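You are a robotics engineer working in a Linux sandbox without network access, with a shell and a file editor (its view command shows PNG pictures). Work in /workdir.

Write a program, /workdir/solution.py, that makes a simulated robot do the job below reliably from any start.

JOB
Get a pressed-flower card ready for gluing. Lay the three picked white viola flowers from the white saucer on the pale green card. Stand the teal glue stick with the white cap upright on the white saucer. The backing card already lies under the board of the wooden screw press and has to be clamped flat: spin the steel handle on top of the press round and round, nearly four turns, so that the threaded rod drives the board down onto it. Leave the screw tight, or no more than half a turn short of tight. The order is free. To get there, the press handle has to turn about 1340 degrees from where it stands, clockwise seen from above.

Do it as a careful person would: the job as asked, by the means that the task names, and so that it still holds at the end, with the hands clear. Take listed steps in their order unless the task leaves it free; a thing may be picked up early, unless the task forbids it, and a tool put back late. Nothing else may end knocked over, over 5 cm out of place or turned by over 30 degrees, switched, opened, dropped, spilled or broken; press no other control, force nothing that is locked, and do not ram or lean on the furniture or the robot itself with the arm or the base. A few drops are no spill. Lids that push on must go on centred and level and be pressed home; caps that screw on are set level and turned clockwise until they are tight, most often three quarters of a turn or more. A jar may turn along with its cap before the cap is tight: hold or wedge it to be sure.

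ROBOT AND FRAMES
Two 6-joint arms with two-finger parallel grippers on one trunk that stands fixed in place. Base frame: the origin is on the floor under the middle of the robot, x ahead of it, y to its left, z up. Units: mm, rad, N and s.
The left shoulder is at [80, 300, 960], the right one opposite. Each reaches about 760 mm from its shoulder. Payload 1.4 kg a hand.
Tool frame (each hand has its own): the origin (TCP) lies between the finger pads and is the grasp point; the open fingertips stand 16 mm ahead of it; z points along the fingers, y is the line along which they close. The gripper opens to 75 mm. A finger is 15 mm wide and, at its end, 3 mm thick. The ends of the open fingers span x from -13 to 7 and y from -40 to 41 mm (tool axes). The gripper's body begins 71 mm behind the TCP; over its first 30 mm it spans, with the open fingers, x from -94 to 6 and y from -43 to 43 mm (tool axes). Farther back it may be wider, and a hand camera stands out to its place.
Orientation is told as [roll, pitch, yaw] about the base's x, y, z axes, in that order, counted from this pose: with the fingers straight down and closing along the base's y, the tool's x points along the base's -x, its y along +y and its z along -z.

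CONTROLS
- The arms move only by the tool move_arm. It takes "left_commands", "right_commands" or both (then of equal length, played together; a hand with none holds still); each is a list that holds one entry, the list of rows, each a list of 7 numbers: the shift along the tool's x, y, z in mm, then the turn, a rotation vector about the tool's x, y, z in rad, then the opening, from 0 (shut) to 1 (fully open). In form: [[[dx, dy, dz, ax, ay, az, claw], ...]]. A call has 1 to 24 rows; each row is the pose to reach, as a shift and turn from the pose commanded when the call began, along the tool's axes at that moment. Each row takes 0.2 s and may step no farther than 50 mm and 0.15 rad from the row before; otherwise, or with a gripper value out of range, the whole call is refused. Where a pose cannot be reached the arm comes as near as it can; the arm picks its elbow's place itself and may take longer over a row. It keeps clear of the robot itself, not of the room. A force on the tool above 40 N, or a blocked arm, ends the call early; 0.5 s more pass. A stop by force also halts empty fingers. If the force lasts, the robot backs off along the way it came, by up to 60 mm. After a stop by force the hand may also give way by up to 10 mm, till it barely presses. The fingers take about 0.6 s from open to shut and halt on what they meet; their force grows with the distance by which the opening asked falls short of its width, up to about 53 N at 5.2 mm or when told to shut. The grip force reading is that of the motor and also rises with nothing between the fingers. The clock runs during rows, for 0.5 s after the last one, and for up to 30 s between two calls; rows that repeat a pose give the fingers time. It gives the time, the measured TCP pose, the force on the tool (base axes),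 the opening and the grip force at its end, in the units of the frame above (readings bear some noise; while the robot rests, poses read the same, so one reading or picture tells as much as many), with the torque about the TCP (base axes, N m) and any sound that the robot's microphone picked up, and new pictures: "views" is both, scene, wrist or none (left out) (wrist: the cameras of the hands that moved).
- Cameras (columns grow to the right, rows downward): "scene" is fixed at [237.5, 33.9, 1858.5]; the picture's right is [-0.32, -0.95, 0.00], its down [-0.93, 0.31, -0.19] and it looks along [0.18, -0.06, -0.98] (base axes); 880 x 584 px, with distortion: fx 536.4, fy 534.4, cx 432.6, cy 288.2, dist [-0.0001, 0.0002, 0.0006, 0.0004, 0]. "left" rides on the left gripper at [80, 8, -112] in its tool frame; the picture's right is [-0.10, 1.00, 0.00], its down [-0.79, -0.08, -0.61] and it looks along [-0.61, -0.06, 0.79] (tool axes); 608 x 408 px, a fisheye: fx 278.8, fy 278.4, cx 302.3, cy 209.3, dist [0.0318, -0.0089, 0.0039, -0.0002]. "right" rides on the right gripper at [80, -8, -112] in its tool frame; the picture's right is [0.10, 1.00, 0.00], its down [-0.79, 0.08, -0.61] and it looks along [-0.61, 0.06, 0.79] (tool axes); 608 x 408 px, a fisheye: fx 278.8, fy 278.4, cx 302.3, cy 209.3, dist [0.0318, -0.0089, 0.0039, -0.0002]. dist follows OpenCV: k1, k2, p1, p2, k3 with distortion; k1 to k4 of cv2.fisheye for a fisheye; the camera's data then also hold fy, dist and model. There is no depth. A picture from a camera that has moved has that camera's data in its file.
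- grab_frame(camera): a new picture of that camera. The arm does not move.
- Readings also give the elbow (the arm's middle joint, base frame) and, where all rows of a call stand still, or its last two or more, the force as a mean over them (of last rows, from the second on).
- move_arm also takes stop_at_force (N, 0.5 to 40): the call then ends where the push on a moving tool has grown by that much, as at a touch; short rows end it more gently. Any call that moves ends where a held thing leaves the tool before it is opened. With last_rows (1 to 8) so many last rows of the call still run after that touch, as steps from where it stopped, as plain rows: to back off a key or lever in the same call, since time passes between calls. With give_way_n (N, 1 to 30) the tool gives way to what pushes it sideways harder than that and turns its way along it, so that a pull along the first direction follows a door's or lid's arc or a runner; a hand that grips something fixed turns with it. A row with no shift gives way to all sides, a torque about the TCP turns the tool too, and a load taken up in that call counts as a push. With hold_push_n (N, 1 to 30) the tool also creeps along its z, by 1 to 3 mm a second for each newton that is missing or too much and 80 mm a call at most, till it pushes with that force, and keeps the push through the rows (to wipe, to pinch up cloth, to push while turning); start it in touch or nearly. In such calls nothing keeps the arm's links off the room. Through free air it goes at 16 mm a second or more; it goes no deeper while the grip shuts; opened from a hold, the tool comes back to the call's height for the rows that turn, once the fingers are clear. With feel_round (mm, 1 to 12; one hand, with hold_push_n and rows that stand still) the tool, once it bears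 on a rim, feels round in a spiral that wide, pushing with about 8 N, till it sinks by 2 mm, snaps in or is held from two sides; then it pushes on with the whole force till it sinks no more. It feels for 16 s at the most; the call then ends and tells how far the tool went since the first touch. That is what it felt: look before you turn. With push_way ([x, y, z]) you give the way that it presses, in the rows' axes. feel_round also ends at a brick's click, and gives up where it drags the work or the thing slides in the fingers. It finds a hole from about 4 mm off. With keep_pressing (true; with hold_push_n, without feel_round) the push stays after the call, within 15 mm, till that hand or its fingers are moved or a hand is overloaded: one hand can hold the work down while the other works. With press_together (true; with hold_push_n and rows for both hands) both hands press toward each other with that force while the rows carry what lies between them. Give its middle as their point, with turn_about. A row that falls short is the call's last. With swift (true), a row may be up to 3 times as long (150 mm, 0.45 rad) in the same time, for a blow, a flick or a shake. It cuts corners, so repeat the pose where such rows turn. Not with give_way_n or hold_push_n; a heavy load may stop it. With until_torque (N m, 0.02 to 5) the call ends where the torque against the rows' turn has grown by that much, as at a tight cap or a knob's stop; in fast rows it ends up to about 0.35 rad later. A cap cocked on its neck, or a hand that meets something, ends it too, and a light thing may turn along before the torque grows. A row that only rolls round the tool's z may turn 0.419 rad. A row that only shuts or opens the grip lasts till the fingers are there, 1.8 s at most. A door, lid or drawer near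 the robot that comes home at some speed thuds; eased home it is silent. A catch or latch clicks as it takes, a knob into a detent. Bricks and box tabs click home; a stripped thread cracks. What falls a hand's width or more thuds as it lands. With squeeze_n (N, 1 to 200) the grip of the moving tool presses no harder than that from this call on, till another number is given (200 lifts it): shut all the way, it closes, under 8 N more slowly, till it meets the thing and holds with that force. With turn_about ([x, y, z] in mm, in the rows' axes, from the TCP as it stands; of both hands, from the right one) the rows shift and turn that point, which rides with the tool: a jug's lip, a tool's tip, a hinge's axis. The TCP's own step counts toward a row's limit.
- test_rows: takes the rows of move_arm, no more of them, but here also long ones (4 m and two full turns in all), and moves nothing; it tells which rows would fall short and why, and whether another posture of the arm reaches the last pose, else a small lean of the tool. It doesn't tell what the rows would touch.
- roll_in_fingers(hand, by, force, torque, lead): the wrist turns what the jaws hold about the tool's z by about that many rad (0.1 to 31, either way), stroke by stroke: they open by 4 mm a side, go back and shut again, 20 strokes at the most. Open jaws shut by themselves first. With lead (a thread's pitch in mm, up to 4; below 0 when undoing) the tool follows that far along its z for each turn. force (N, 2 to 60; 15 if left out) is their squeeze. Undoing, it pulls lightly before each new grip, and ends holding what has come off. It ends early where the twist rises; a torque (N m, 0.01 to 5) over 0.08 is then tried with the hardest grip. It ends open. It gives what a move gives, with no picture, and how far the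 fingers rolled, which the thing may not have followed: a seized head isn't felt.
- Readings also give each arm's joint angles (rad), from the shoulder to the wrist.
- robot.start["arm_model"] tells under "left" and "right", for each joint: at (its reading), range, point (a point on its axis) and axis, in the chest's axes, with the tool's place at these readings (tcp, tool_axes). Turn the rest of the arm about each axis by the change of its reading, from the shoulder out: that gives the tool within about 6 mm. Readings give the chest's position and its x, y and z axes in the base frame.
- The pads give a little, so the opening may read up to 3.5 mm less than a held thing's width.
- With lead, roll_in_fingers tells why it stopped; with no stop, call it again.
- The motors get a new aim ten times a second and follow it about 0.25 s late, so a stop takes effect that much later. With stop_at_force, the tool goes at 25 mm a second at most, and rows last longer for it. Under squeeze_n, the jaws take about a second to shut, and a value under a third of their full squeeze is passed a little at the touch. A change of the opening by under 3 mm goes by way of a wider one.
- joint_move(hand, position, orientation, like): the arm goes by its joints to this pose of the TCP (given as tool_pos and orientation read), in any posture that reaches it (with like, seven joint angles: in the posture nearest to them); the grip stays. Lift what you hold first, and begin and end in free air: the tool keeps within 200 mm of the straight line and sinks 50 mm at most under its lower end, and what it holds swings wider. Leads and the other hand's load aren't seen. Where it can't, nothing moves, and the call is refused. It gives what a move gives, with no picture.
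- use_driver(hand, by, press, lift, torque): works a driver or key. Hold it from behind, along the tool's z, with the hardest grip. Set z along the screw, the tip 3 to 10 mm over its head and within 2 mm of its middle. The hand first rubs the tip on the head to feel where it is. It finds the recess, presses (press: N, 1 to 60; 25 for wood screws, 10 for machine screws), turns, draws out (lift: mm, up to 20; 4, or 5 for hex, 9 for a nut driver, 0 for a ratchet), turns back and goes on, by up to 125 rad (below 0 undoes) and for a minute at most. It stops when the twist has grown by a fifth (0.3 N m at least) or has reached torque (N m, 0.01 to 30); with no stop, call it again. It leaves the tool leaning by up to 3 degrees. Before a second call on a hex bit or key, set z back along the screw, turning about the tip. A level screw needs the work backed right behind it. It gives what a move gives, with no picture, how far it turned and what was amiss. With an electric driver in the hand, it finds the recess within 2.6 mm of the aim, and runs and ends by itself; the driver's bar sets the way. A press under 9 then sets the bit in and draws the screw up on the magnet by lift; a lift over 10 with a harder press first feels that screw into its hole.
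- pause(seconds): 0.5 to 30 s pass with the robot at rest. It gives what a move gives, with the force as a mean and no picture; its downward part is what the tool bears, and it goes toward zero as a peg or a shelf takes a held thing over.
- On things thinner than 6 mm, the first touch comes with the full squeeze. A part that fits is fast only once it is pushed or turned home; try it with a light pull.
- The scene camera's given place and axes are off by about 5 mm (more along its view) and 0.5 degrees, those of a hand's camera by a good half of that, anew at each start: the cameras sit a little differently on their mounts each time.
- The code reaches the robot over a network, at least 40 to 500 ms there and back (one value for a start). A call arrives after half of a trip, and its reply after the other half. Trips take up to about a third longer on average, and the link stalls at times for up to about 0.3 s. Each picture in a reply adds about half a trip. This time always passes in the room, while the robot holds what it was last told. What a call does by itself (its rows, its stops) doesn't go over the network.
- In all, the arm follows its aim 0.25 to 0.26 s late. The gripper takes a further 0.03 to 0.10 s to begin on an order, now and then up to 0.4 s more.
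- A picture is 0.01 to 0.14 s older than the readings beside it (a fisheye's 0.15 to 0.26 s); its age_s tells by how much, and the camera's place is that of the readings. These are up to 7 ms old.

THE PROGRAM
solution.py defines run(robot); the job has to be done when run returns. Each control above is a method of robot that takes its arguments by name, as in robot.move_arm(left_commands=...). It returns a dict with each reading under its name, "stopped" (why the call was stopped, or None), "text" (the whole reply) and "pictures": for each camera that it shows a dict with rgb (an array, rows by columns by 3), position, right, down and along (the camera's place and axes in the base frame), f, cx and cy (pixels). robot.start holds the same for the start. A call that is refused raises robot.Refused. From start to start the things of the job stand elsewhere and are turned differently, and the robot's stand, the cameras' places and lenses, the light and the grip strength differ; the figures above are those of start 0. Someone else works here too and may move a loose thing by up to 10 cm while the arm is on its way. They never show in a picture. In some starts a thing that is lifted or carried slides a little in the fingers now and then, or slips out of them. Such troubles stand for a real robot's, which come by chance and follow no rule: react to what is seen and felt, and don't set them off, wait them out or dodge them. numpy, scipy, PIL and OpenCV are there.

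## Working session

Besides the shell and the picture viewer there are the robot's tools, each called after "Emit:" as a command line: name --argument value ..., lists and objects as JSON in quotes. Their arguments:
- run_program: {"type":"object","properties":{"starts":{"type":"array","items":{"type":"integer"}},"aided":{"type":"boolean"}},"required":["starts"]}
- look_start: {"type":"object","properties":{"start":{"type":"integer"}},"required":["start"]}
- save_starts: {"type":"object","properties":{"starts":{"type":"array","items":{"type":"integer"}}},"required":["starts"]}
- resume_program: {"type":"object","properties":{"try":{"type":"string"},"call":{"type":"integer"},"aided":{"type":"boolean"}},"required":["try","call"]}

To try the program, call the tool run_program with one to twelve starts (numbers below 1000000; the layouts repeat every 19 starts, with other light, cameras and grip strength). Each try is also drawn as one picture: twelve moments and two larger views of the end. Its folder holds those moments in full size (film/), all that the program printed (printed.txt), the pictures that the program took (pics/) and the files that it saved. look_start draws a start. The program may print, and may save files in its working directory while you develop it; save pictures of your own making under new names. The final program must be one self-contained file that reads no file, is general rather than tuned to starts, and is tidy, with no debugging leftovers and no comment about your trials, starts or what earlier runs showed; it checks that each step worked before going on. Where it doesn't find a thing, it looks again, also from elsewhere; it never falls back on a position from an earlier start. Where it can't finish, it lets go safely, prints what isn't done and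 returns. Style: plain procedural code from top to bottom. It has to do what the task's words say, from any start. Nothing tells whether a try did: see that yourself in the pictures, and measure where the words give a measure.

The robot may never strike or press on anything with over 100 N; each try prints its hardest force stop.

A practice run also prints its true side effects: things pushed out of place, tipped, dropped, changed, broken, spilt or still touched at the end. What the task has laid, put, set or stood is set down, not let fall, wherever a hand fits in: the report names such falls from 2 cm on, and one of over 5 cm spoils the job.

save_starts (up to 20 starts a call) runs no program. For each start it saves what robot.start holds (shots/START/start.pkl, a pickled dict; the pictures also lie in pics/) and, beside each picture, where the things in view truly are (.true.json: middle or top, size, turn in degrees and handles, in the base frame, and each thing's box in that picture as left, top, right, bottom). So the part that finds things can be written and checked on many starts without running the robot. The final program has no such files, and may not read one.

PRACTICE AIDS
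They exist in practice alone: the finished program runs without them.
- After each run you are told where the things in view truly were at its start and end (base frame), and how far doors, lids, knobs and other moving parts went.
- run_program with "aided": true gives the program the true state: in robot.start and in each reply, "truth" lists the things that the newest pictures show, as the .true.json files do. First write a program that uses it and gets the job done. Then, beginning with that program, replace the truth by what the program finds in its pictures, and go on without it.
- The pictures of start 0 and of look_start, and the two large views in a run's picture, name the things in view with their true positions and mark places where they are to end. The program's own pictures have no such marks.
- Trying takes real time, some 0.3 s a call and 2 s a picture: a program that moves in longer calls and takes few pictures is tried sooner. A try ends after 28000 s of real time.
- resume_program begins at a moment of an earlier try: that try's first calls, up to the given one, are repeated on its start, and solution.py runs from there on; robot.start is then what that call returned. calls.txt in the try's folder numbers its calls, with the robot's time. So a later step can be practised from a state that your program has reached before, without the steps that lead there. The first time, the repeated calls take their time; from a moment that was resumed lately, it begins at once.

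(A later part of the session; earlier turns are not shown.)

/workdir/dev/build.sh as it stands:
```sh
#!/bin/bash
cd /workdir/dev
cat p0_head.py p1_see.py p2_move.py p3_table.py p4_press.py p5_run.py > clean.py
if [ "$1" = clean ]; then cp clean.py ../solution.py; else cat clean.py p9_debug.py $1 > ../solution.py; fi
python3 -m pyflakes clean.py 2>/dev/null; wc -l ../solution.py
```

```bash
cd /workdir/dev && cat p3_table.py
```

```text
# ---------------------------------------------------------------- keeping track of the table

def surface(things, points):
    """The height of what lies under these points: the saucer or the table."""
    out = norm(points[..., :2] - things["saucer"])
    return np.where(out < SAUCER_RADIUS, np.interp(out, [SAUCER_WELL, SAUCER_RADIUS], [SAUCER_FLOOR, SAUCER_RIM]), CARD_TOP / 2)


def obstacles(things, without=None):
    """The things to keep clear of. The tall ones are given some extra room."""
    press, stick = things["press"], things["stick"]
    found = [block(press, 25, 8, PRESS_BOXES[0, 1, :2], press[2]), block(press, 195, 14, PRESS_BOXES[1, 1, :2], press[2]),
             block(press, 305, BAR_HALF + 16), block((0.0, 0.0), TRUNK_TOP, 0.0, TRUNK_HALF)]
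    found += [block(flower, surface(things, flower) + 6, FLOWER_RADIUS) for flower in things["flowers"] if flower is not without]
    if stick and stick is not without:
        half = stick["axis"] * STICK_LENGTH / 2
        found.append(block(stick["foot"] + half, stick["foot"][2] + 2 * half[2] + 12 - TABLE, STICK_RADIUS + 10,
                           (norm(half[:2]), 0.0), bearing(half)))
    return found


def room(hand, things, tips, axes, width, blocks):
    """How much room a pose leaves to the things, the table and the arm's limits; 10 is plenty."""
    if any(norm(tips[:2] - place[:2]) < 30 and norm(turn_of(axes.T @ turned)) < 0.25 for place, turned in hand["shunned"]):
        return 2 * NO_ROOM
    local = hand_points(hand, width)
    points = tips + local @ axes.T
    over = points[:, 2] - TABLE - surface(things, points) - 0.1 * np.maximum(norm(local) - 40, 0)
    return min(gaps(points, blocks).min(), arm_margin(hand, tips, axes) - 6, 12 + 1.5 * over.min(), 10.0)


def survey(hands):
    """Find the saucer, the card and the press from above. If the arms hide one, draw them back and look again."""
    found = {}
    for back in (0.0, 0.0, 70.0, 130.0):
        for hand in hands:
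            park(hand, back)
        cam = overview(hands[0]["robot"])
        for name, fit in (("saucer", find_saucer(cam, [450, 50], 400, SCENE_DOUBT)),
                          ("card", find_card(cam, [450, 50], 400, SCENE_DOUBT)), ("press", find_press(cam, SCENE_DOUBT))):
            if fit:
                found[name] = fit["pose"]
        if len(found) == 3:
            break
    return found


def observe(hand, things):
    """Take a picture with the hand's camera and bring up to date what it shows. Gives the flowers in it."""
    cam, seen = look(hand), {}
    if norm(things["saucer"] - hand["read"][:2]) < 170:
        fit = find_saucer(cam, things["saucer"], 120, HAND_DOUBT)
        if fit:
            seen["saucer"], hand["error"] = fit["pose"], fit["error"]
    if norm(things["card"][:2] - hand["read"][:2]) < 130:
        fit = find_card(corrected(cam, hand["error"]), things["card"], 120, SMALL_DOUBT)
        if fit:
            if not seen and fit["extent"] > 0.5:
                hand["error"] = hand["error"] + fit["error"]
            seen["card"] = np.r_[fit["pose"][:2], things["card"][2] + wrap(2 * (fit["pose"][2] - things["card"][2])) / 2]
    cam = corrected(cam, hand["error"])
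    things.update(seen)
    stick = find_stick(cam, lambda point: surface(things, point), things["stick"]["axis"] if things["stick"] else UP)
    if stick:
        seen["stick"] = things["stick"] = stick
    things["seen"] = set(seen)
    return [flower for flower in find_flowers(cam, lambda point: surface(things, point))
            if min(norm(flower[:2] - things["saucer"]), norm(flower[:2] - things["card"][:2])) < 190]


def travel(hand, tips, axes):
    """Rise over the things on the table, cross and come down."""
    rise(hand, TRAVEL_HEIGHT - 8)
    settle(hand)
    top = np.r_[tips[:2], max(tips[2], TABLE + TRAVEL_HEIGHT)]
    top_axes = axes if arm_margin(hand, top, axes) > 0 else aim(bearing(axes[:, 1]) - np.pi / 2, 0.3)
    return move(hand, [(top, top_axes), (tips, axes)], 30)


def view_over(hand, things, spot, height=TRAVEL_HEIGHT):
    """Bring the camera over a spot and observe."""
    toward, blocks = arm_heading(hand, spot), obstacles(things)
    poses = [(at_height(spot, height) - (height * 1.25 * lean - 10) * level(toward + swing), aim(toward + swing, lean))
             for lean in (0.2, 0.3, 0.4, 0.5, 0.6) for swing in (0.0, 0.3, -0.3, 0.6, -0.6)]
    rooms = [room(hand, things, *pose, 75, blocks) for pose in poses]
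    if max(rooms) > NO_ROOM:
        travel(hand, *poses[np.argmax(rooms)])
    if hand["claw"] < 1:
        set_claw(hand, 75)
    return observe(hand, things)


def view_thing(hand, things, name):
    """Observe over the card or the saucer. If it isn't there, seek it from above again."""
    flowers = view_over(hand, things, things[name])
    if name not in things["seen"]:
        things[name] = survey([hand]).get(name, things[name])
        flowers = view_over(hand, things, things[name])
    return flowers


def search_spots(middles):
    return [middle[:2] + 80 * np.array(way) for middle in middles for way in ((0, 0), (0, -1), (-1, 0), (1, 0), (0, 1))]


def count_flowers(hand, things):
    """Look over the card and the saucer, and farther afield if that doesn't show all three flowers."""
    found = []
    for view in ["card", "saucer"] + search_spots([things["saucer"], things["card"]]):
        if isinstance(view, str):
            flowers = view_thing(hand, things, view)
        elif len(found) < 3:
            flowers = view_over(hand, things, view, SEARCH_HEIGHT)
        else:
            break
        for flower in flowers:
            distance = norm(flower - hand["read"])
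            same = [pair for pair in found if norm(pair[0] - flower) < 22]
            if all(distance < pair[1] for pair in same):
                found = [pair for pair in found if norm(pair[0] - flower) >= 22] + [(flower, distance)]
    things["flowers"] = [flower for flower, _ in sorted(found, key=lambda pair: pair[1])[:3]]


def carry(hand, tips, axes, hang, blocks):
    """Lift what the hand holds and take it over a place, as low as the things on the way allow."""
    start, start_axes = tips_at(hand), effect(hand["error"], np.zeros(3))[1] @ hand["axes"]
    points, enough = hand_points(hand, hand["width"]), 3.0
    for height in hang + np.array([33.0, 43.0, 55.0, 75.0, 100.0, 125.0]):
        way = [between((at_height(start, height), start_axes), (at_height(tips, height), axes), t) for t in np.linspace(0, 1, 12)]
        rooms = [gaps(place + points @ turned.T, blocks).min() for place, turned in way]
        enough = min(enough, rooms[0] - 2, rooms[-1] - 2)
        if min(rooms) > enough:
            break
    if not rise(hand, height, 10) or hand["lost"]:
        return False
    settle(hand)
    return move(hand, [(over(hand, tips), axes)], 16)


def deliver(hand, things, goal, hang, depth, blocks):
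    """Set what the hand holds down at the pose that goal() gives. Look whether that has been moved, on arrival and once down."""
    tips, axes = goal()
    for _ in range(4):
        arrived = carry(hand, tips, axes, hang, blocks)
        if hand["lost"] or hand["width"] < 12:
            return
        observe(hand, things)
        if arrived and norm(goal()[0] - tips) < 15:
            tips = goal()[0]
            sink(hand, tips, axes, depth)
            observe(hand, things)
            if hand["lost"] or norm(goal()[0] - tips) < 15:
                return
        tips, axes = goal()
    here = tips_at(hand)
    sink(hand, at_height(here, surface(things, here) + hang), axes, depth)


def let_go(hand, width):
    set_claw(hand, width)
    nudge(hand, 25 * UP, 8)
    rise(hand, TRAVEL_HEIGHT)


# ---------------------------------------------------------------- the flowers

def on_card(things, flower):
    local = (flower - at_height(things["card"], 0.0)) @ turn(things["card"][2] * UP)
    return bool(np.all(np.abs(local[:2]) < CARD_HALF - FLOWER_RADIUS - 6))


def seat(hand, things, spot, axes, width):
    """Where the fingertips are when the lower of them just touches down beside this spot."""
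    points = at_height(spot, 0.0) + hand_points(hand, width) @ axes.T
    return at_height(spot, np.max(TABLE + surface(things, points) - points[:, 2]))


def best_heading(hand, things, spot, lean, blocks):
    """The worth and the heading of the best pose for fingers on both sides of a flower at this spot."""
    tips, toward = at_height(spot, surface(things, spot) + 5 * np.sin(lean)), arm_heading(hand, spot)
    return max((room(hand, things, tips, aim(toward + swing, lean), FLOWER_OPENING, blocks) - 0.8 * abs(swing), toward + swing)
               for swing in np.radians(np.arange(-100, 101, 10)))


def free_spot(things, flower):
    """A place on the card, in its own axes, that is clear of the other flowers and of the glue stick."""
    blocks = obstacles(things, flower)
    spots = np.array([(-36, -16), (36, -16), (0, 16), (-38, 18), (38, 18), (0, -18), (-42, 0), (42, 0), (0, 0)], float)
    return spots[np.argmax(np.minimum(gaps(card_point(things["card"], spots), blocks), 26))]


def plan_flower(hand, things, flower):
    """The best way to take this flower and lay it down. One lean serves for both, so that it stays level."""
    local, blocks = free_spot(things, flower), obstacles(things, flower)
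    plans = []
    for lean in FLOWER_LEANS:
        take = best_heading(hand, things, flower, lean, blocks)
        lay = best_heading(hand, things, card_point(things["card"], local), lean, blocks)
        plans.append(dict(worth=min(take[0], lay[0]) + 0.3 * (take[0] + lay[0]) - 3 * lean, ease=take[0],
                          flower=flower, local=local, heading=take[1], lean=lean))
    return max(plans, key=lambda plan: plan["worth"])


def take_flower(hand, things, plan):
    """Grip the flower from the sides, unless the looks on the way down show that it has been moved."""
    flower, axes = plan["flower"], aim(plan["heading"], plan["lean"])
    set_claw(hand, FLOWER_OPENING)
    if not travel(hand, at_height(flower, 42.0), axes):
        return False
    near = [seen for seen in observe(hand, things) if norm(seen[:2] - flower[:2]) < 12]
    if not near or not sink(hand, seat(hand, things, near[0], axes, FLOWER_OPENING), axes, 12):
        return False
    if 10 < min((norm(seen[:2] - tips_at(hand)[:2]) for seen in observe(hand, things)), default=0.0) < 38:
        return False
    return grip(hand, (flower, axes), 4, 18, 37)


def lay_flower(hand, things, plan):
    blocks = obstacles(things, plan["flower"])

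    def goal():
        spot = card_point(things["card"], plan["local"])
        (_, heading), lean = max(((best_heading(hand, things, spot, lean, blocks), lean) for lean in FLOWER_LEANS),
                                 key=lambda option: option[0][0] - 40 * abs(option[1] - plan["lean"]))
        return seat(hand, things, spot, aim(heading, lean), hand["width"]), aim(heading, lean)

    deliver(hand, things, goal, 0.0, -1.5, blocks)


def lay_flowers(hand, things):
    """Move flowers till all three are seen on the card."""
    for attempt in range(10):
        count_flowers(hand, things)
        loose = [flower for flower in things["flowers"] if not on_card(things, flower)]
        if not loose or attempt == 9:
            break
        plan = max((plan_flower(hand, things, flower) for flower in loose), key=lambda plan: plan["ease"])
        if plan["ease"] < NO_ROOM:
            break
        if take_flower(hand, things, plan):
            lay_flower(hand, things, plan)
        let_go(hand, FLOWER_OPENING - 4)


# ---------------------------------------------------------------- the glue stick

def locate_stick(hand, things):
    """Look for the stick where it was last seen, then round about, and end with a close look at it."""
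    last = things["stick"]["foot"] if things["stick"] else things["saucer"]
    views = [(last, TRAVEL_HEIGHT)] + [(spot, SEARCH_HEIGHT) for spot in search_spots([last, things["saucer"], things["card"]])]
    for spot, height in views:
        view_over(hand, things, spot, height)
        if "stick" in things["seen"] and norm(things["stick"]["foot"][:2] - hand["read"][:2]) > 70:
            view_over(hand, things, things["stick"]["foot"])
        if "stick" in things["seen"]:
            return True
    return False


def stick_stands(things):
    stick = things["stick"]
    return stick["axis"][2] > 0.9 and norm(stick["foot"][:2] - things["saucer"]) < SAUCER_WELL - STICK_RADIUS


def grip_tips(foot, axis, axes):
    return foot + STICK_GRIP * axis + 8 * axes[:, 2]


def stick_room(hand, things, foot, axis, heading, lean, blocks):
    axes = aim(heading, lean)
    return (room(hand, things, grip_tips(foot, axis, axes), axes, STICK_OPENING, blocks)
            - 0.8 * abs(wrap(heading - arm_heading(hand, foot))))


def crosswise(hand, things, axis):
    """Whether a lying stick with this axis points across the arm, with its cap toward the robot's middle."""
    return axis @ level(arm_heading(hand, things["saucer"]) - hand["side"] * np.pi / 2) > 0.9


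def best_rest(hand, things, held, lean, blocks):
    """The worth, the place and the axes of the best pose with this lean that puts the stick in the saucer's middle.

    held is the stick's axis in the tool's axes. The stick is to stand or to lie crosswise.
    Leaning far, the hand keeps to the side of the robot's middle.
    """
    options = []
    for swing in STICK_SWINGS:
        heading = arm_heading(hand, things["saucer"]) + swing
        axes = aim(heading, lean)
        axis = axes @ held
        foot = at_height(things["saucer"], SAUCER_FLOOR) + (1 - axis[2]) * ((STICK_RADIUS + 4) * UP - STICK_LENGTH / 2 * axis)
        if (axis[2] > 0.9 or crosswise(hand, things, axis)) and (lean < 0.8 or swing * hand["side"] >= 0):
            options.append((stick_room(hand, things, foot, axis, heading, lean, blocks), grip_tips(foot, axis, axes), axes))
    return max(options, key=lambda option: option[0])


def plan_stick(hand, things):
    """The best way to take the stick and put it down.

    One that has fallen over is first laid crosswise in the saucer. From there the wrist can tip it upright.
    """
    stick = things["stick"]
    foot, axis, blocks = stick["foot"], stick["axis"], obstacles(things, stick)
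    if axis[2] > 0.9:
        ways = [(heading, lean, lean) for heading in arm_heading(hand, foot) + STICK_SWINGS for lean in (0.15, 0.3, 0.45)]
    elif crosswise(hand, things, axis) and norm((foot + STICK_LENGTH / 2 * axis)[:2] - things["saucer"]) < 18:
        ways = [(bearing(axis), lean, lean + np.pi / 2) for lean in (-0.5, -0.6)]
    else:
        ways = [(bearing(axis) + half, lean, lean) for half in (0, np.pi) for lean in (0.0, 0.15, 0.3, 0.45, 0.6)]
    plans = []
    for heading, lean, end_lean in ways:
        held = axis @ aim(heading, lean)
        take, rest = stick_room(hand, things, foot, axis, heading, lean, blocks), best_rest(hand, things, held, end_lean, blocks)[0]
        plans.append(dict(worth=min(take, rest) + 0.1 * (take + rest) - abs(lean), ease=min(take, rest),
                          axes=aim(heading, lean), held=held, lean=end_lean))
    return max(plans, key=lambda plan: plan["worth"])


def stick_moved(things, before, limit):
    stick = things["stick"]
    return norm(stick["foot"] - before["foot"]) > limit or stick["axis"] @ before["axis"] < 0.95


def take_stick(hand, things, axes):
    """Grip the stick's body, unless the looks on the way down show that it has been moved."""
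    stick = things["stick"]
    set_claw(hand, STICK_OPENING)
    if not travel(hand, grip_tips(stick["foot"], stick["axis"], axes) + (45 + 35 * stick["axis"][2]) * UP, axes):
        return False
    observe(hand, things)
    if "stick" not in things["seen"] or stick_moved(things, stick, 15):
        return False
    stick = things["stick"]
    tips = grip_tips(stick["foot"], stick["axis"], axes)
    if not sink(hand, tips, axes, -1.0) or tips_at(hand)[2] > tips[2] + 7:
        return False
    observe(hand, things)
    if stick_moved(things, stick, 12):
        return False
    return grip(hand, (tips, axes), 15, 17, 30)


def set_stick(hand, things, plan):
    blocks = obstacles(things, things["stick"])
    _, tips, axes = best_rest(hand, things, plan["held"], plan["lean"], blocks)
    deliver(hand, things, lambda: best_rest(hand, things, plan["held"], plan["lean"], blocks)[1:],
            tips[2] - TABLE - SAUCER_FLOOR, 12, blocks)
    here, axis = tips_at(hand), axes @ plan["held"]
    things["stick"] = dict(foot=at_height(here - STICK_GRIP * axis, surface(things, here)), axis=axis)


def stand_stick(hand, things):
    """Move the glue stick till it is seen standing in the middle of the saucer."""
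    for attempt in range(8):
        if not locate_stick(hand, things):
            return False
        plan = None if stick_stands(things) or attempt == 7 else plan_stick(hand, things)
        if not plan or plan["ease"] < NO_ROOM:
            break
        if take_stick(hand, things, plan["axes"]):
            set_stick(hand, things, plan)
        let_go(hand, STICK_OPENING)
    return stick_stands(things)
```

```bash
cd /workdir/dev && cat p4_press.py p5_run.py p9_debug.py e4.py e5.py t36.py
```

```text
# ---------------------------------------------------------------- the press

def bar_height(turned):
    return BAR_START - THREAD_LEAD * turned / (2 * np.pi)


def leaning(hand, tips, heading, least):
    """The pose at this place and heading that leans no more than the arm's reach asks."""
    leans = np.arange(least, 1.35, 0.01)
    lean = next((lean for lean in leans if arm_margin(hand, tips, aim(heading, lean)) > 14), leans[-1])
    return tips, aim(heading, lean)


def pushing_pose(hand, press, angle, height, back=0.0):
    """The shut fingers on their circle round the screw. The angle runs clockwise from the arm's side."""
    toward = arm_heading(hand, press)
    heading = toward + np.interp(angle, [-1.45, STROKE_END], [0.7, -0.17])
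    tips = at_height(press, height) + STROKE_RADIUS * level(toward + np.pi - angle) - back * level(heading)
    return leaning(hand, tips, heading, 0.8)


def stroke_angle(hand, press, direction):
    return wrap(arm_heading(hand, press) + np.pi / 2 - direction) + np.pi / 2


def watch_handle(hand, press, turned):
    """Look at the press between the open fingers. Gives its pose and the knob's bearing, or None."""
    for distance, height, swing in ((190, 310, 0.0), (240, 330, 0.25), (150, 335, -0.1), (260, 290, 0.0)):
        heading = arm_heading(hand, press) + swing
        settle(hand)
        move(hand, [leaning(hand, at_height(press, height) - distance * level(heading), heading, 0.62)], 30)
        set_claw(hand, 75)
        cam = look(hand)
        fit = refind_press(cam, press, HAND_DOUBT)
        knob = fit and find_knob(corrected(cam, fit["error"]), fit["pose"], bar_height(turned))
        if knob is not None:
            # The hand may be twisted about the upright, too; the scene camera gave the press's true turn.
            twist = wrap(press[2] - fit["pose"][2])
            middle = hand["read"] + turn(twist * UP) @ (at_height(fit["pose"], 0.0) - hand["read"])
            hand["error"] = fit["error"]
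            return np.r_[middle[:2], press[2]], knob + twist
    return None


def stroke(hand, press, knob, turned):
    """Push the nearer end of the bar on by up to half a turn. Tells whether the screw held fast."""
    start = (stroke_angle(hand, press, knob) + 1.0) % np.pi - 1.0
    angles = np.linspace(start - STROKE_RUN_UP, STROKE_END, int((STROKE_END - start + STROKE_RUN_UP) / 0.17) + 2)
    totals = turned + np.maximum(angles - start, 0)
    heights = np.maximum(bar_height(totals) - 20, (bar_height(totals) + PRESS_BOXES[1, 1, 2] + 10) / 2)
    way = [pushing_pose(hand, press, angle, height) for angle, height in zip(angles, heights)]
    # Toward the end of the thread the hand goes step by step, to feel the screw come tight.
    brisk = max(np.count_nonzero(totals < TURN_ASKED + 0.2), 1)
    set_claw(hand, 0)
    going = (move(hand, [pushing_pose(hand, press, angles[0], heights[0] + rise, 70.0) for rise in (75.0, 0.0)], 30)
             and move(hand, way[:brisk], 15))
    for first in range(brisk, len(way), 2):
        if going:
            before, part = tips_at(hand), way[first:first + 2]
            asked = part[-1][0] - way[first - 1][0]
            going = move(hand, part, 6) and (len(part) < 2 or (tips_at(hand) - before) @ asked > 0.35 * asked @ asked)
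    angle = np.clip(stroke_angle(hand, press, bearing(tips_at(hand)[:2] - press[:2])), angles[0], STROKE_END)
    height = np.interp(angle, angles, heights)
    move(hand, [pushing_pose(hand, press, angle - 0.15, height + 5), pushing_pose(hand, press, angle - 0.3, height + 85, 40.0)], 25)
    return not going


def tighten_press(hand, press):
    """Turn the handle, counting the turn by its knob, till the screw is tight. Gives the turn made."""
    turned, idle = 0.0, 0
    seen = watch_handle(hand, press, turned)
    while seen and idle < 3 and turned < TURN_ASKED + np.pi:
        press, knob = seen
        held = stroke(hand, press, knob, turned)
        seen = watch_handle(hand, press, min(turned + np.pi, TURN_ASKED + 1.0))
        gain = wrap(knob - seen[1] - np.pi / 2) + np.pi / 2 if seen else 0.0
        turned += gain
        idle += gain < 0.2
        if held and turned > TURN_ASKED - 0.3:
            break
    return turned


# ---------------------------------------------------------------- the job

def run(robot):
    left, right = hand_of(robot, "left"), hand_of(robot, "right")
    things = survey([left, right])
    if len(things) < 3:
        print("Not done: the whole job. Not found:", ", ".join(sorted({"saucer", "card", "press"} - set(things))))
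        return
    things.update(stick=None, flowers=[], seen=set())

    turned = tighten_press(right, things["press"])
    park(right)

    view_thing(left, things, "saucer")
    for _ in range(2):
        lay_flowers(left, things)
        stands = stand_stick(left, things)
        count_flowers(left, things)
        laid = sum(on_card(things, flower) for flower in things["flowers"])
        stands = stands and stick_stands(things)
        if laid == 3 and stands:
            break
    park(left)

    print(f"The press handle has been turned by {np.degrees(turned):.0f} degrees.")
    if turned < TURN_ASKED - 1.0:
        print("Not done: the press is not screwed down.")
    if laid < 3:
        print(f"Not done: only {laid} of the three flowers are seen on the card.")
    if not stands:
        print("Not done: the glue stick is not seen standing on the saucer.")


# ---- development trace
import re
np.set_printoptions(suppress=True, linewidth=200, precision=1)
LOG = open("trace.txt", "w")
STATE = dict(t=0.0, truth=None)
def log(*a):
    print("%6.1f" % STATE["t"], *a, file=LOG, flush=True)
def brief(x):
    if isinstance(x, dict): return {k: brief(v) for k, v in x.items() if k in ("pose", "error", "share", "extent", "foot", "axis", "match", "worth", "flower", "local", "heading", "lean", "ease", "axes")}
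    if isinstance(x, np.ndarray) and x.shape == (3, 3): return "h%.0f l%.2f" % (np.degrees(bearing(x[:, 1]) - np.pi / 2), np.arctan2(-x[2, 0], -x[2, 2]))
    if isinstance(x, np.ndarray): return np.round(x, 3 if np.abs(x).min() < 3.2 else 1).tolist()
    if isinstance(x, (list, tuple)): return [brief(v) for v in x]
    if isinstance(x, float): return round(float(x), 2)
    return x
def traced(name):
    f = globals()[name]
    def g(*a, **k):
        r = f(*a, **k)
        extra = ""
        if a and isinstance(a[0], dict) and "robot" in a[0]:
            extra = "tips %s w %.1f" % (tips_at(a[0]).round(1), a[0]["width"])
            if name in ("sink",): extra += " goal %s" % a[1].round(1)
        log(name, brief(r), extra)
        return r
    globals()[name] = g
for n in "find_saucer find_card find_press refind_press find_knob find_stick find_flowers mount_error sink take_flower lay_flower plan_flower plan_stick take_stick set_stick carry stroke watch_handle".split():
    traced(n)
_run = run
class Spy:
    def __init__(s, r): s.r = r; s.start = r.start; s.Refused = r.Refused
    def __getattr__(s, n):
        def call(**k):
            rep = getattr(s.r, n)(**k)
            STATE["t"] = rep.get("time", STATE["t"])
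            for h in ("left", "right"): STATE[h] = rep.get(h + "_force", STATE.get(h))
            if n == "joint_move": log("JOINT", k["hand"], np.round(k["position"], 1), rep[k["hand"] + "_tool_pos"])
            if rep.get("stopped"): log("STOPPED", n, rep["stopped"], "|", rep["text"][:700])
            elif re.search("sound|heard|thud|short", rep["text"]): log("TEXT", [l for l in rep["text"].split("\n") if re.search("sound|heard|thud|short", l)])
            if n == "grab_frame":
                log("PIC", k["camera"])
                for t in rep.get("truth") or []:
                    if "pencil" not in t["name"]: log("      true", t["name"], t.get("centre", t.get("top")), t.get("yaw"), t.get("tilt", ""), t.get("now", ""))
            return rep
        return call
def run(robot):
    _run(Spy(robot))
_send = send
def send(hand, orders, step=25.0, rest=0, **o):
    r = _send(hand, orders, step, rest, **o)
    log("    send", hand["name"][0], "cmd", hand["place"].round(1), "off", (hand["read"] - hand["place"]).round(1), "tips", tips_at(hand).round(1), "F", STATE.get(hand["name"]), "w", hand["width"])
    return r
def tighten_press(hand, press): return 0.0
# test only: no press, no flowers; the stick is let go tilted half way so that the lying-stick recovery gets exercised
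def tighten_press(hand, press): return 0.0
def lay_flowers(hand, things):
    count_flowers(hand, things)
_set_stick = set_stick
DROP = [True]
def set_stick(hand, things, lean):
    if not DROP[0]:
        return _set_stick(hand, things, lean)
    DROP[0] = False
    rng = np.random.default_rng(int(things["saucer"][0] * 1000) % 100000)
    rise(hand, 66, 10)
    here = tips_at(hand)
    share, way = rng.uniform(0, 0.6), rng.uniform(0, 2 * np.pi)
    spot = here + share * np.r_[things["saucer"] - here[:2], 0]
    axes = turn(np.r_[hand["error"][1:], 0]) @ hand["axes"]
    move(hand, [(spot, turn(0.4 * level(np.array(way))) @ axes)], 16)
    log("INJECT drop at", spot, "way", np.degrees(way))
    set_claw(hand, 75)
exec(open('dbg.py').read())
import re
np.set_printoptions(precision=2)
for d in sys.argv[1:]:
    tr=open(d+'/trace.txt').read()
    blocks=tr.split('PIC left')[1:]
    files=sorted(glob.glob(d+'/pics/*_left.png'))[1:]
    err=np.zeros(3); sau=None; out=[]
    for f,b in zip(files,blocks):
        b=b.split('    send')[0]
        m=re.search(r"find_saucer \{'pose': \[(.*?)\], 'error': \[(.*?)\]",b)
        if m: sau=np.array(eval(m.group(1))); err=np.array(eval(m.group(2)))
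        m=re.search(r'true glue stick \[(.*?)\].*\n.*true glue stick cap \[(.*?)\]',b)
        if not m: continue
        a=unit(np.array(eval(m.group(2)))-np.array(eval(m.group(1))))
        if a[2]>0.5: continue
        c=corrected(pic(f),err)
        s=find_stick(c,lambda p: surface(dict(saucer=sau),p),UP)
        if not s: out.append('%s none'%f[-12:-9]); continue
        mid=s['foot']+37*s['axis']
        out.append('%s %+.1f %.2f/%.2f'%(f[-12:-9],s['axis']@a,cap_contrast(c,s['foot'],s['axis']),cap_contrast(c,mid+37*s['axis'],-s['axis'])))
    print(d[8:],' | '.join(out[:12]))
```

```bash
cd /workdir/dev && cat dbg.py summ.sh e6.py; ls ../runs; ls ../runs/012*; grep -n "true glue" ../runs/012_*/trace.txt | head -8
```

```text
import json,pickle,time,sys,glob
from mont import mont
exec(''.join(open('/workdir/dev/'+f).read() for f in 'p0_head.py p1_see.py p2_move.py p3_table.py p4_press.py p5_run.py'.split()))
np.set_printoptions(suppress=True, linewidth=200, precision=1)
MOUNT={'left':(np.array([80,8,-112.]),np.array([[-0.098,0.995,0],[-0.788,-0.077,-0.611],[-0.608,-0.059,0.792]]).T),'right':(np.array([80,-8,-112.]),np.array([[0.098,0.995,0],[-0.788,0.077,-0.611],[-0.608,0.06,0.792]]).T)}
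def T(t,name): return [x for x in t if x['name']==name]
def shot(s):
    return pickle.load(open(f'/workdir/shots/{s}/start.pkl','rb')), json.load(open(f'/workdir/shots/{s}/pics/000_scene.true.json'))['things']
def pic(path):
    d=json.load(open(path[:-4]+'.json')); d['rgb']=cv2.imread(path)[:,:,::-1].copy()
    c=camera_of(d); c['bgr']=d['rgb'][:,:,::-1].copy()
    for h in MOUNT:
        if path.endswith(h+'.png'):
            c['tool']=c['axes']@MOUNT[h][1].T; c['pivot']=c['position']-c['tool']@MOUNT[h][0]; c['hand']=h
    return c
def dots(im,px,col=(0,0,255),k=1,r=1):
    for p in np.reshape(px,(-1,2)):
        if np.all(np.abs(p)<5000): cv2.circle(im,(int(round(((p[0]+.5)*k-.5)*16)),int(round(((p[1]+.5)*k-.5)*16))),int(r*16),col,-1,cv2.LINE_AA,4)
def rep(f,true=(0,0),yaw=None):
    if not f: return 'NONE'
    r=str(f['pose'][:2]-np.array(true[:2]))
    if yaw is not None: r+=' y%.0f'%(np.degrees(wrap(2*(f['pose'][2]-np.radians(yaw))))/2)
    return r+' e'+str(f['error']*[1,57.3,57.3])+' %.2f/%.2f'%(f['share'],f['extent'])
#!/bin/bash
# one line per try: retries and odd events
for d in "$@"; do
 t=$d/trace.txt
 echo "$d: takeF $(grep -c 'take_flower True' $t)/$(grep -c 'take_flower' $t) takeS $(grep -c 'take_stick True' $t)/$(grep -c take_stick $t) strokes $(grep -c ' stroke ' $t) held $(grep -c ' stroke True' $t) pressNone $(grep -c 'refind_press None\|find_knob None' $t) saucerNone $(grep -c 'find_saucer None' $t) cardNone $(grep -c 'find_card None' $t) stop $(grep -c STOPPED $t) text $(grep -c TEXT $t) | $(tr '\n' ' ' < $d/printed.txt | cut -c1-200)"
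 grep 'STOPPED\|TEXT' $t | cut -c1-260 | head -6
done
import pickle
def run(robot):
    left, right = hand_of(robot, "left"), hand_of(robot, "right")
    park(left); park(right)
    rng = np.random.default_rng(1)
    out = []
    while len(out) < 900:
        tips = np.array([rng.uniform(190, 440), rng.uniform(-40, 280), TABLE + rng.uniform(5, 60)])
        h, lean = arm_heading(left, tips) + rng.uniform(-1.9, 1.9), rng.uniform(-0.9, 1.25)
        axes = aim(h, lean)
        if arm_margin(left, tips, axes) < -8: continue
        end = order_for(left, tips, axes)
        mid = (np.array([430, 200, 850.]), aim(-0.2, 0.3))
        poses = [mid] + [between(mid, (np.r_[430, 200, end[0][2]], end[1]), t) for t in (0.33, 0.66, 1.0)] + [end]
        rows = [np.r_[(p - left["place"]) @ left["axes"], turn_of(left["axes"].T @ a), 0.8].tolist() for p, a in poses]
        try:
            r = robot.test_rows(left_commands=[rows])
        except robot.Refused as e:
            out.append((tips, h, lean, "REF " + str(e))); continue
        if len(out) < 2: print(list(r), r["text"][:600])
        out.append((tips, h, lean, r["text"]))
    pickle.dump(out, open("probe.pkl", "wb"))
002_start0
003_start0
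005_start1
006_start1
006_start13
007_start0
008_start0
008_start1
009_start1
009_start2
009_start3
009_start4
010_start10
010_start5
010_start6
010_start7
010_start8
010_start9
011_start11
011_start12
011_start13
011_start14
011_start15
011_start16
011_start17
011_start18
012_start0
012_start1
012_start2
012_start3
013_start1049
013_start1150
013_start140
013_start241
013_start342
013_start39
013_start443
013_start544
013_start645
013_start746
013_start847
013_start948
014_start0
../runs/012_start0:
calls.txt
film
film.png
pics
printed.txt
solution.py
trace.txt

../runs/012_start1:
calls.txt
film
film.png
pics
printed.txt
solution.py
trace.txt

../runs/012_start2:
calls.txt
film
film.png
pics
printed.txt
solution.py
trace.txt

../runs/012_start3:
calls.txt
film
film.png
pics
printed.txt
solution.py
trace.txt
../runs/012_start0/trace.txt:12:   7.4       true glue stick [311.0, 42.0, 802.0] 135.0 0 
../runs/012_start0/trace.txt:25:  11.4       true glue stick [311.0, 42.0, 802.0] 135.0 0 
../runs/012_start0/trace.txt:28:  11.4       true glue stick cap [311.0, 42.0, 841.0] 135.0 0 
../runs/012_start0/trace.txt:40:  14.2       true glue stick [311.0, 42.0, 802.0] 135.0 0 
../runs/012_start0/trace.txt:43:  14.2       true glue stick cap [311.0, 42.0, 841.0] 135.0 0 
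../runs/012_start0/trace.txt:60:  17.2       true glue stick [311.0, 42.0, 802.0] 135.0 0 
../runs/012_start0/trace.txt:63:  17.2       true glue stick cap [311.0, 42.0, 841.0] 135.0 0 
../runs/012_start0/trace.txt:74:  19.8       true glue stick [311.0, 42.0, 802.0] 135.0 0 
```

```bash
cd /workdir/dev && grep -n "true glue" ../runs/012_start0/trace.txt | tail -8; ls ../runs/012_start0/pics | head -20; grep -c "PIC left" ../runs/012_start0/trace.txt; ls ../runs/012_start0/pics/*_left.png | wc -l; python3 t36.py ../runs/012_start0
```

```text
682: 240.7       true glue stick [273.0, 104.0, 772.0] -119.0 90 
685: 240.7       true glue stick cap [239.0, 123.0, 772.0] -119.0 90 
707: 252.4       true glue stick [273.0, 104.0, 772.0] -119.0 90 
710: 252.4       true glue stick cap [239.0, 123.0, 772.0] -119.0 90 
723: 255.0       true glue stick [273.0, 104.0, 772.0] -119.0 90 
727: 255.0       true glue stick cap [239.0, 123.0, 772.0] -119.0 90 
743: 258.0       true glue stick [273.0, 104.0, 772.0] -119.0 90 
746: 258.0       true glue stick cap [239.0, 123.0, 772.0] -119.0 90 
000_left.json
000_left.png
000_right.json
000_right.png
000_scene.json
000_scene.png
008_scene.json
008_scene.png
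011_left.json
011_left.png
014_left.json
014_left.png
016_left.json
016_left.png
019_left.json
019_left.png
022_left.json
022_left.png
033_left.json
033_left.png
36
37
012_start0 
```

```bash
cd /workdir/dev && python3 - <<'E'
s=open('t36.py').read()
s=s.replace(r"""m=re.search(r'true glue stick \[(.*?)\].*\n.*true glue stick cap \[(.*?)\]',b)""", r"""m=re.search(r'true glue stick \[(.*?)\].*true glue stick cap \[(.*?)\]',b,re.S)""")
s=s.replace("out[:12]","out")
open('t36.py','w').write(s)
E
python3 t36.py ../runs/012_start*
```

```text
012_start0 046 +1.0 0.15/0.09 | 050 +1.0 0.59/0.26 | 060 +1.0 0.66/0.06 | 064 +1.0 0.59/0.29 | 074 +1.0 0.62/0.08 | 078 +1.0 0.60/0.29 | 088 +1.0 0.65/0.09 | 091 +1.0 0.65/0.29 | 101 +1.0 0.66/0.10 | 105 +1.0 0.57/0.27 | 114 +1.0 0.63/0.09 | 117 none | 119 +1.0 0.76/0.10 | 121 none | 124 +1.0 0.75/0.09 | 126 +1.0 0.65/0.11 | 129 +1.0 0.58/0.28 | 139 +1.0 0.61/0.08 | 142 +1.0 0.62/0.30 | 151 +1.0 0.57/0.08 | 155 +1.0 0.60/0.28 | 164 +1.0 0.64/0.12 | 167 +1.0 0.58/0.26 | 176 +1.0 0.65/0.09 | 179 +1.0 0.61/0.30 | 188 +1.0 0.61/0.09 | 192 +1.0 0.58/0.24 | 201 +1.0 0.62/0.09 | 203 none | 205 +1.0 0.75/0.10
012_start1 049 +1.0 0.53/0.33 | 059 +1.0 0.47/0.20 | 069 +1.0 0.45/0.18 | 079 +1.0 0.47/0.17 | 089 +1.0 0.45/0.18 | 099 +1.0 0.51/0.18 | 102 +0.8 0.21/0.15 | 104 +1.0 0.41/0.25 | 106 -0.6 0.15/0.06 | 109 +1.0 0.39/0.29 | 111 +1.0 0.44/0.21 | 121 +1.0 0.49/0.19 | 130 +1.0 0.41/0.18 | 140 +1.0 0.49/0.18 | 149 +1.0 0.44/0.14 | 158 +1.0 0.49/0.20 | 167 +1.0 0.46/0.16 | 170 -0.3 0.15/0.04 | 172 +1.0 0.39/0.27
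012_start2 045 +1.0 0.49/0.17 | 055 +1.0 0.53/0.17 | 064 +1.0 0.49/0.16 | 074 +1.0 0.53/0.15 | 084 +1.0 0.50/0.18 | 093 +1.0 0.47/0.14 | 096 +1.0 0.36/0.15 | 098 +1.0 0.44/0.12 | 100 +1.0 0.37/0.15 | 103 +1.0 0.47/0.09 | 105 +1.0 0.52/0.16 | 115 +1.0 0.50/0.14 | 124 +1.0 0.49/0.15 | 133 +1.0 0.49/0.13 | 143 +1.0 0.55/0.14 | 152 +1.0 0.52/0.17 | 161 +1.0 0.50/0.14 | 163 +1.0 0.39/0.15 | 165 +1.0 0.45/0.11
012_start3 083 +1.0 0.68/0.08 | 087 +1.0 0.61/0.30 | 097 +1.0 0.70/0.10 | 101 +1.0 0.59/0.16 | 108 +1.0 0.15/0.07 | 112 +1.0 0.58/0.34 | 119 +1.0 0.15/0.06 | 123 +1.0 0.57/0.22 | 131 +1.0 0.15/0.08 | 133 none | 135 +1.0 0.15/0.06 | 138 none | 140 +1.0 0.73/0.09 | 142 +1.0 0.15/0.07 | 146 +1.0 0.57/0.18 | 153 +1.0 0.70/0.08 | 156 +1.0 0.58/0.12 | 163 +1.0 0.15/0.06 | 167 +1.0 0.62/0.15 | 173 +1.0 0.15/0.06 | 182 +1.0 0.15/0.07 | 185 +1.0 0.69/0.10 | 188 +1.0 0.58/0.15 | 195 +1.0 0.15/0.09 | 198 +1.0 0.56/0.35 | 206 +1.0 0.15/0.07 | 208 none | 210 +1.0 0.15/0.09
```

```bash
cd /workdir/dev && ./build.sh
```

```text
1244 ../solution.py
```

Emit:
run_program --starts '[443,1150,6,25]' --aided true

```text
start 443: the program ran to its end; ended at 481 s after 310 calls; force stops 0; side effects: none; picture: runs/015_start443/film.png
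truly, at the start (base frame, mm): picked viola flower middle [336.0, 202.0, 769.0], turned 135.0 degrees; green mount board top [480.0, 64.0, 761.0], turned 134.0 degrees; picked viola flower middle [343.0, 159.0, 769.0], turned 135.0 degrees; picked viola flower middle [378.0, 194.0, 769.0], turned 135.0 degrees; glue stick middle [311.0, 42.0, 802.0], turned 135.0 degrees; saucer middle [354.0, 184.0, 770.0], turned 135.0 degrees; press handle middle [613.0, -103.0, 981.0], turned to 1080.0 degrees (shut 0.0, open 2520.0); pencil with a grey lead middle [383.0, 424.0, 833.0], turned -87.0 degrees; pencil with a brown lead middle [369.0, 425.0, 834.0], turned -121.0 degrees; eight-b graphite pencil middle [351.0, 434.0, 842.0], turned -95.0 degrees; pencil with a green lead middle [416.0, 440.0, 838.0], turned 18.0 degrees; charcoal pencil middle [344.0, 440.0, 847.0], turned 57.0 degrees; pencil with a violet lead middle [425.0, 456.0, 842.0], turned -23.0 degrees; pencil with a yellow lead middle [361.0, 447.0, 821.0], turned -99.0 degrees; pencil with a slate grey lead middle [345.0, 453.0, 844.0], turned -122.0 degrees; four-b graphite pencil middle [337.0, 453.0, 844.0], turned -159.0 degrees
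truly, at the end (base frame, mm): picked viola flower middle [465.0, 55.0, 764.0], turned 49.0 degrees; green mount board top [477.0, 67.0, 761.0], turned 134.0 degrees; picked viola flower middle [516.0, 51.0, 764.0], turned -150.0 degrees; picked viola flower middle [458.0, 103.0, 764.0], turned 78.0 degrees; glue stick middle [348.0, 186.0, 808.0], turned 162.0 degrees; saucer middle [352.0, 184.0, 770.0], turned 136.0 degrees; press handle middle [609.0, -111.0, 942.0], turned to 2484.4 degrees (shut 0.0, open 2520.0); glue stick cap middle [348.0, 186.0, 847.0], turned 162.0 degrees; pencil with a grey lead middle [383.0, 424.0, 833.0], turned -87.0 degrees; charcoal pencil middle [344.0, 440.0, 847.0], turned 57.0 degrees; pencil with a brown lead middle [369.0, 425.0, 834.0], turned -121.0 degrees; eight-b graphite pencil middle [351.0, 434.0, 842.0], turned -95.0 degrees; pencil with a green lead middle [416.0, 440.0, 838.0], turned 18.0 degrees; pencil with a violet lead middle [425.0, 456.0, 842.0], turned -23.0 degrees; four-b graphite pencil middle [337.0, 453.0, 844.0], turned -159.0 degrees; ebony graphite pencil middle [334.0, 461.0, 850.0], turned -171.0 degrees
truly, parts that move: press handle turns from 0 (shut) to 2520 (open) degrees: 1080 at the start, 1080 to 2484.4 on the way, 2484.4 at the end; press platen slides from 0 (shut) to 70 (open) mm: 30 at the start, 30 to 69 on the way, 69 at the end
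The press handle has been turned by 1404 degrees.

start 1150: the program ran to its end; ended at 472 s after 251 calls; force stops 0; side effects: none; picture: runs/015_start1150/film.png
truly, at the start (base frame, mm): picked viola flower middle [371.0, 166.0, 769.0], turned 135.0 degrees; green mount board top [491.0, 7.0, 761.0], turned 33.0 degrees; picked viola flower middle [378.0, 124.0, 769.0], turned 135.0 degrees; picked viola flower middle [414.0, 159.0, 769.0], turned 135.0 degrees; glue stick middle [346.0, 7.0, 802.0], turned 135.0 degrees; saucer middle [389.0, 148.0, 770.0], turned 135.0 degrees; press handle middle [648.0, -139.0, 981.0], turned to 1080.0 degrees (shut 0.0, open 2520.0); pencil with a brown lead middle [404.0, 390.0, 834.0], turned -121.0 degrees; pencil with a grey lead middle [418.0, 389.0, 833.0], turned -87.0 degrees; eight-b graphite pencil middle [387.0, 398.0, 842.0], turned -95.0 degrees; charcoal pencil middle [379.0, 405.0, 847.0], turned 57.0 degrees; pencil with a green lead middle [452.0, 405.0, 838.0], turned 18.0 degrees; four-b graphite pencil middle [372.0, 417.0, 844.0], turned -159.0 degrees; pencil with a slate grey lead middle [380.0, 418.0, 844.0], turned -122.0 degrees; pencil with a yellow lead middle [397.0, 412.0, 821.0], turned -99.0 degrees; ebony graphite pencil middle [370.0, 425.0, 850.0], turned -171.0 degrees
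truly, at the end (base frame, mm): picked viola flower middle [479.0, 19.0, 764.0], turned -138.0 degrees; green mount board top [488.0, 5.0, 761.0], turned 33.0 degrees; picked viola flower middle [530.0, 11.0, 764.0], turned -140.0 degrees; picked viola flower middle [468.0, -25.0, 764.0], turned 8.0 degrees; glue stick middle [388.0, 151.0, 808.0], turned 157.0 degrees; saucer middle [389.0, 148.0, 770.0], turned 136.0 degrees; press handle middle [644.0, -146.0, 942.0], turned to 2485.5 degrees (shut 0.0, open 2520.0); charcoal pencil middle [379.0, 405.0, 847.0], turned 57.0 degrees; eight-b graphite pencil middle [387.0, 398.0, 842.0], turned -95.0 degrees; pencil with a brown lead middle [404.0, 390.0, 834.0], turned -121.0 degrees; pencil with a grey lead middle [418.0, 389.0, 833.0], turned -87.0 degrees; four-b graphite pencil middle [372.0, 417.0, 844.0], turned -159.0 degrees; pencil with a slate grey lead middle [380.0, 418.0, 844.0], turned -122.0 degrees; ebony graphite pencil middle [370.0, 425.0, 850.0], turned -171.0 degrees; pencil with a green lead middle [452.0, 405.0, 838.0], turned 18.0 degrees; two-b graphite pencil middle [369.0, 434.0, 847.0], turned 1.0 degrees
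truly, parts that move: press handle turns from 0 (shut) to 2520 (open) degrees: 1080 at the start, 1080 to 2485.5 on the way, 2485.5 at the end; press platen slides from 0 (shut) to 70 (open) mm: 32.5 at the start, 32.5 to 69 on the way, 69 at the end
The press handle has been turned by 1406 degrees.

start 6: the program ran to its end; ended at 486 s after 289 calls; force stops 0; side effects: none; picture: runs/015_start6/film.png
truly, at the start (base frame, mm): picked viola flower middle [336.0, 202.0, 769.0], turned 135.0 degrees; green mount board top [480.0, 64.0, 761.0], turned 134.0 degrees; picked viola flower middle [343.0, 159.0, 769.0], turned 135.0 degrees; picked viola flower middle [378.0, 194.0, 769.0], turned 135.0 degrees; glue stick middle [311.0, 42.0, 802.0], turned 135.0 degrees; saucer middle [354.0, 184.0, 770.0], turned 135.0 degrees; press handle middle [613.0, -103.0, 981.0], turned to 1080.0 degrees (shut 0.0, open 2520.0); pencil with a grey lead middle [383.0, 424.0, 833.0], turned -87.0 degrees; pencil with a brown lead middle [369.0, 425.0, 834.0], turned -121.0 degrees; eight-b graphite pencil middle [351.0, 434.0, 842.0], turned -95.0 degrees; pencil with a green lead middle [416.0, 440.0, 838.0], turned 18.0 degrees; charcoal pencil middle [344.0, 440.0, 847.0], turned 57.0 degrees; pencil with a violet lead middle [425.0, 456.0, 842.0], turned -23.0 degrees; pencil with a yellow lead middle [361.0, 447.0, 821.0], turned -99.0 degrees; pencil with a slate grey lead middle [345.0, 453.0, 844.0], turned -122.0 degrees; four-b graphite pencil middle [337.0, 453.0, 844.0], turned -159.0 degrees
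truly, at the end (base frame, mm): picked viola flower middle [463.0, 52.0, 764.0], turned 72.0 degrees; green mount board top [474.0, 65.0, 761.0], turned 134.0 degrees; picked viola flower middle [518.0, 46.0, 764.0], turned 164.0 degrees; picked viola flower middle [454.0, 103.0, 764.0], turned 79.0 degrees; glue stick middle [345.0, 182.0, 808.0], turned 160.0 degrees; saucer middle [348.0, 180.0, 770.0], turned 137.0 degrees; press handle middle [609.0, -111.0, 942.0], turned to 2485.6 degrees (shut 0.0, open 2520.0); glue stick cap middle [345.0, 182.0, 847.0], turned 160.0 degrees; pencil with a grey lead middle [383.0, 424.0, 833.0], turned -87.0 degrees; pencil with a brown lead middle [369.0, 425.0, 834.0], turned -121.0 degrees; pencil with a green lead middle [416.0, 440.0, 838.0], turned 18.0 degrees; pencil with a violet lead middle [425.0, 456.0, 842.0], turned -23.0 degrees; pencil with a sky blue lead middle [428.0, 464.0, 843.0], turned -4.0 degrees; two-b graphite pencil middle [334.0, 469.0, 847.0], turned 1.0 degrees; pencil with a yellow lead middle [361.0, 447.0, 821.0], turned -99.0 degrees; pencil with a light blue lead middle [414.0, 474.0, 827.0], turned 32.0 degrees
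truly, parts that move: press handle turns from 0 (shut) to 2520 (open) degrees: 1080 at the start, 1080 to 2485.6 on the way, 2485.6 at the end; press platen slides from 0 (shut) to 70 (open) mm: 30 at the start, 30 to 69 on the way, 69 at the end
The press handle has been turned by 1405 degrees.

start 25: the program ran to its end; ended at 923 s after 507 calls; force stops 0; side effects: glue tipped; picture: runs/015_start25/film.png
truly, at the start (base frame, mm): picked viola flower middle [336.0, 202.0, 769.0], turned 135.0 degrees; green mount board top [480.0, 64.0, 761.0], turned 134.0 degrees; picked viola flower middle [343.0, 159.0, 769.0], turned 135.0 degrees; picked viola flower middle [378.0, 194.0, 769.0], turned 135.0 degrees; glue stick middle [311.0, 42.0, 802.0], turned 135.0 degrees; saucer middle [354.0, 184.0, 770.0], turned 135.0 degrees; press handle middle [613.0, -103.0, 981.0], turned to 1080.0 degrees (shut 0.0, open 2520.0); pencil with a grey lead middle [383.0, 424.0, 833.0], turned -87.0 degrees; pencil with a brown lead middle [369.0, 425.0, 834.0], turned -121.0 degrees; eight-b graphite pencil middle [351.0, 434.0, 842.0], turned -95.0 degrees; pencil with a green lead middle [416.0, 440.0, 838.0], turned 18.0 degrees; charcoal pencil middle [344.0, 440.0, 847.0], turned 57.0 degrees; pencil with a violet lead middle [425.0, 456.0, 842.0], turned -23.0 degrees; pencil with a yellow lead middle [361.0, 447.0, 821.0], turned -99.0 degrees; pencil with a slate grey lead middle [345.0, 453.0, 844.0], turned -122.0 degrees; four-b graphite pencil middle [337.0, 453.0, 844.0], turned -159.0 degrees
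truly, at the end (base frame, mm): picked viola flower middle [337.0, 202.0, 769.0], turned 135.0 degrees; green mount board top [476.0, 62.0, 761.0], turned 134.0 degrees; picked viola flower middle [468.0, 54.0, 764.0], turned -81.0 degrees; picked viola flower middle [456.0, 100.0, 764.0], turned 86.0 degrees; glue stick middle [382.0, 151.0, 786.0], turned -142.0 degrees; saucer middle [354.0, 184.0, 770.0], turned 135.0 degrees; press handle middle [609.0, -111.0, 942.0], turned to 2485.6 degrees (shut 0.0, open 2520.0); pencil with a grey lead middle [383.0, 424.0, 833.0], turned -87.0 degrees; pencil with a brown lead middle [369.0, 425.0, 834.0], turned -121.0 degrees; pencil with a green lead middle [416.0, 440.0, 838.0], turned 18.0 degrees; pencil with a violet lead middle [425.0, 456.0, 842.0], turned -23.0 degrees; pencil with a sky blue lead middle [428.0, 464.0, 843.0], turned -4.0 degrees; pencil with a yellow lead middle [361.0, 447.0, 821.0], turned -99.0 degrees; pencil with a light blue lead middle [414.0, 474.0, 827.0], turned 32.0 degrees; pencil with an orange lead middle [405.0, 475.0, 826.0], turned 36.0 degrees; pencil with a magenta lead middle [335.0, 479.0, 845.0], turned 167.0 degrees
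truly, parts that move: press handle turns from 0 (shut) to 2520 (open) degrees: 1080 at the start, 1080 to 2485.6 on the way, 2485.6 at the end; press platen slides from 0 (shut) to 70 (open) mm: 32.3 at the start, 32.3 to 69 on the way, 69 at the end
The press handle has been turned by 1405 degrees.
Not done: only 2 of the three flowers are seen on the card.
Not done: the glue stick is not seen standing on the saucer.
```

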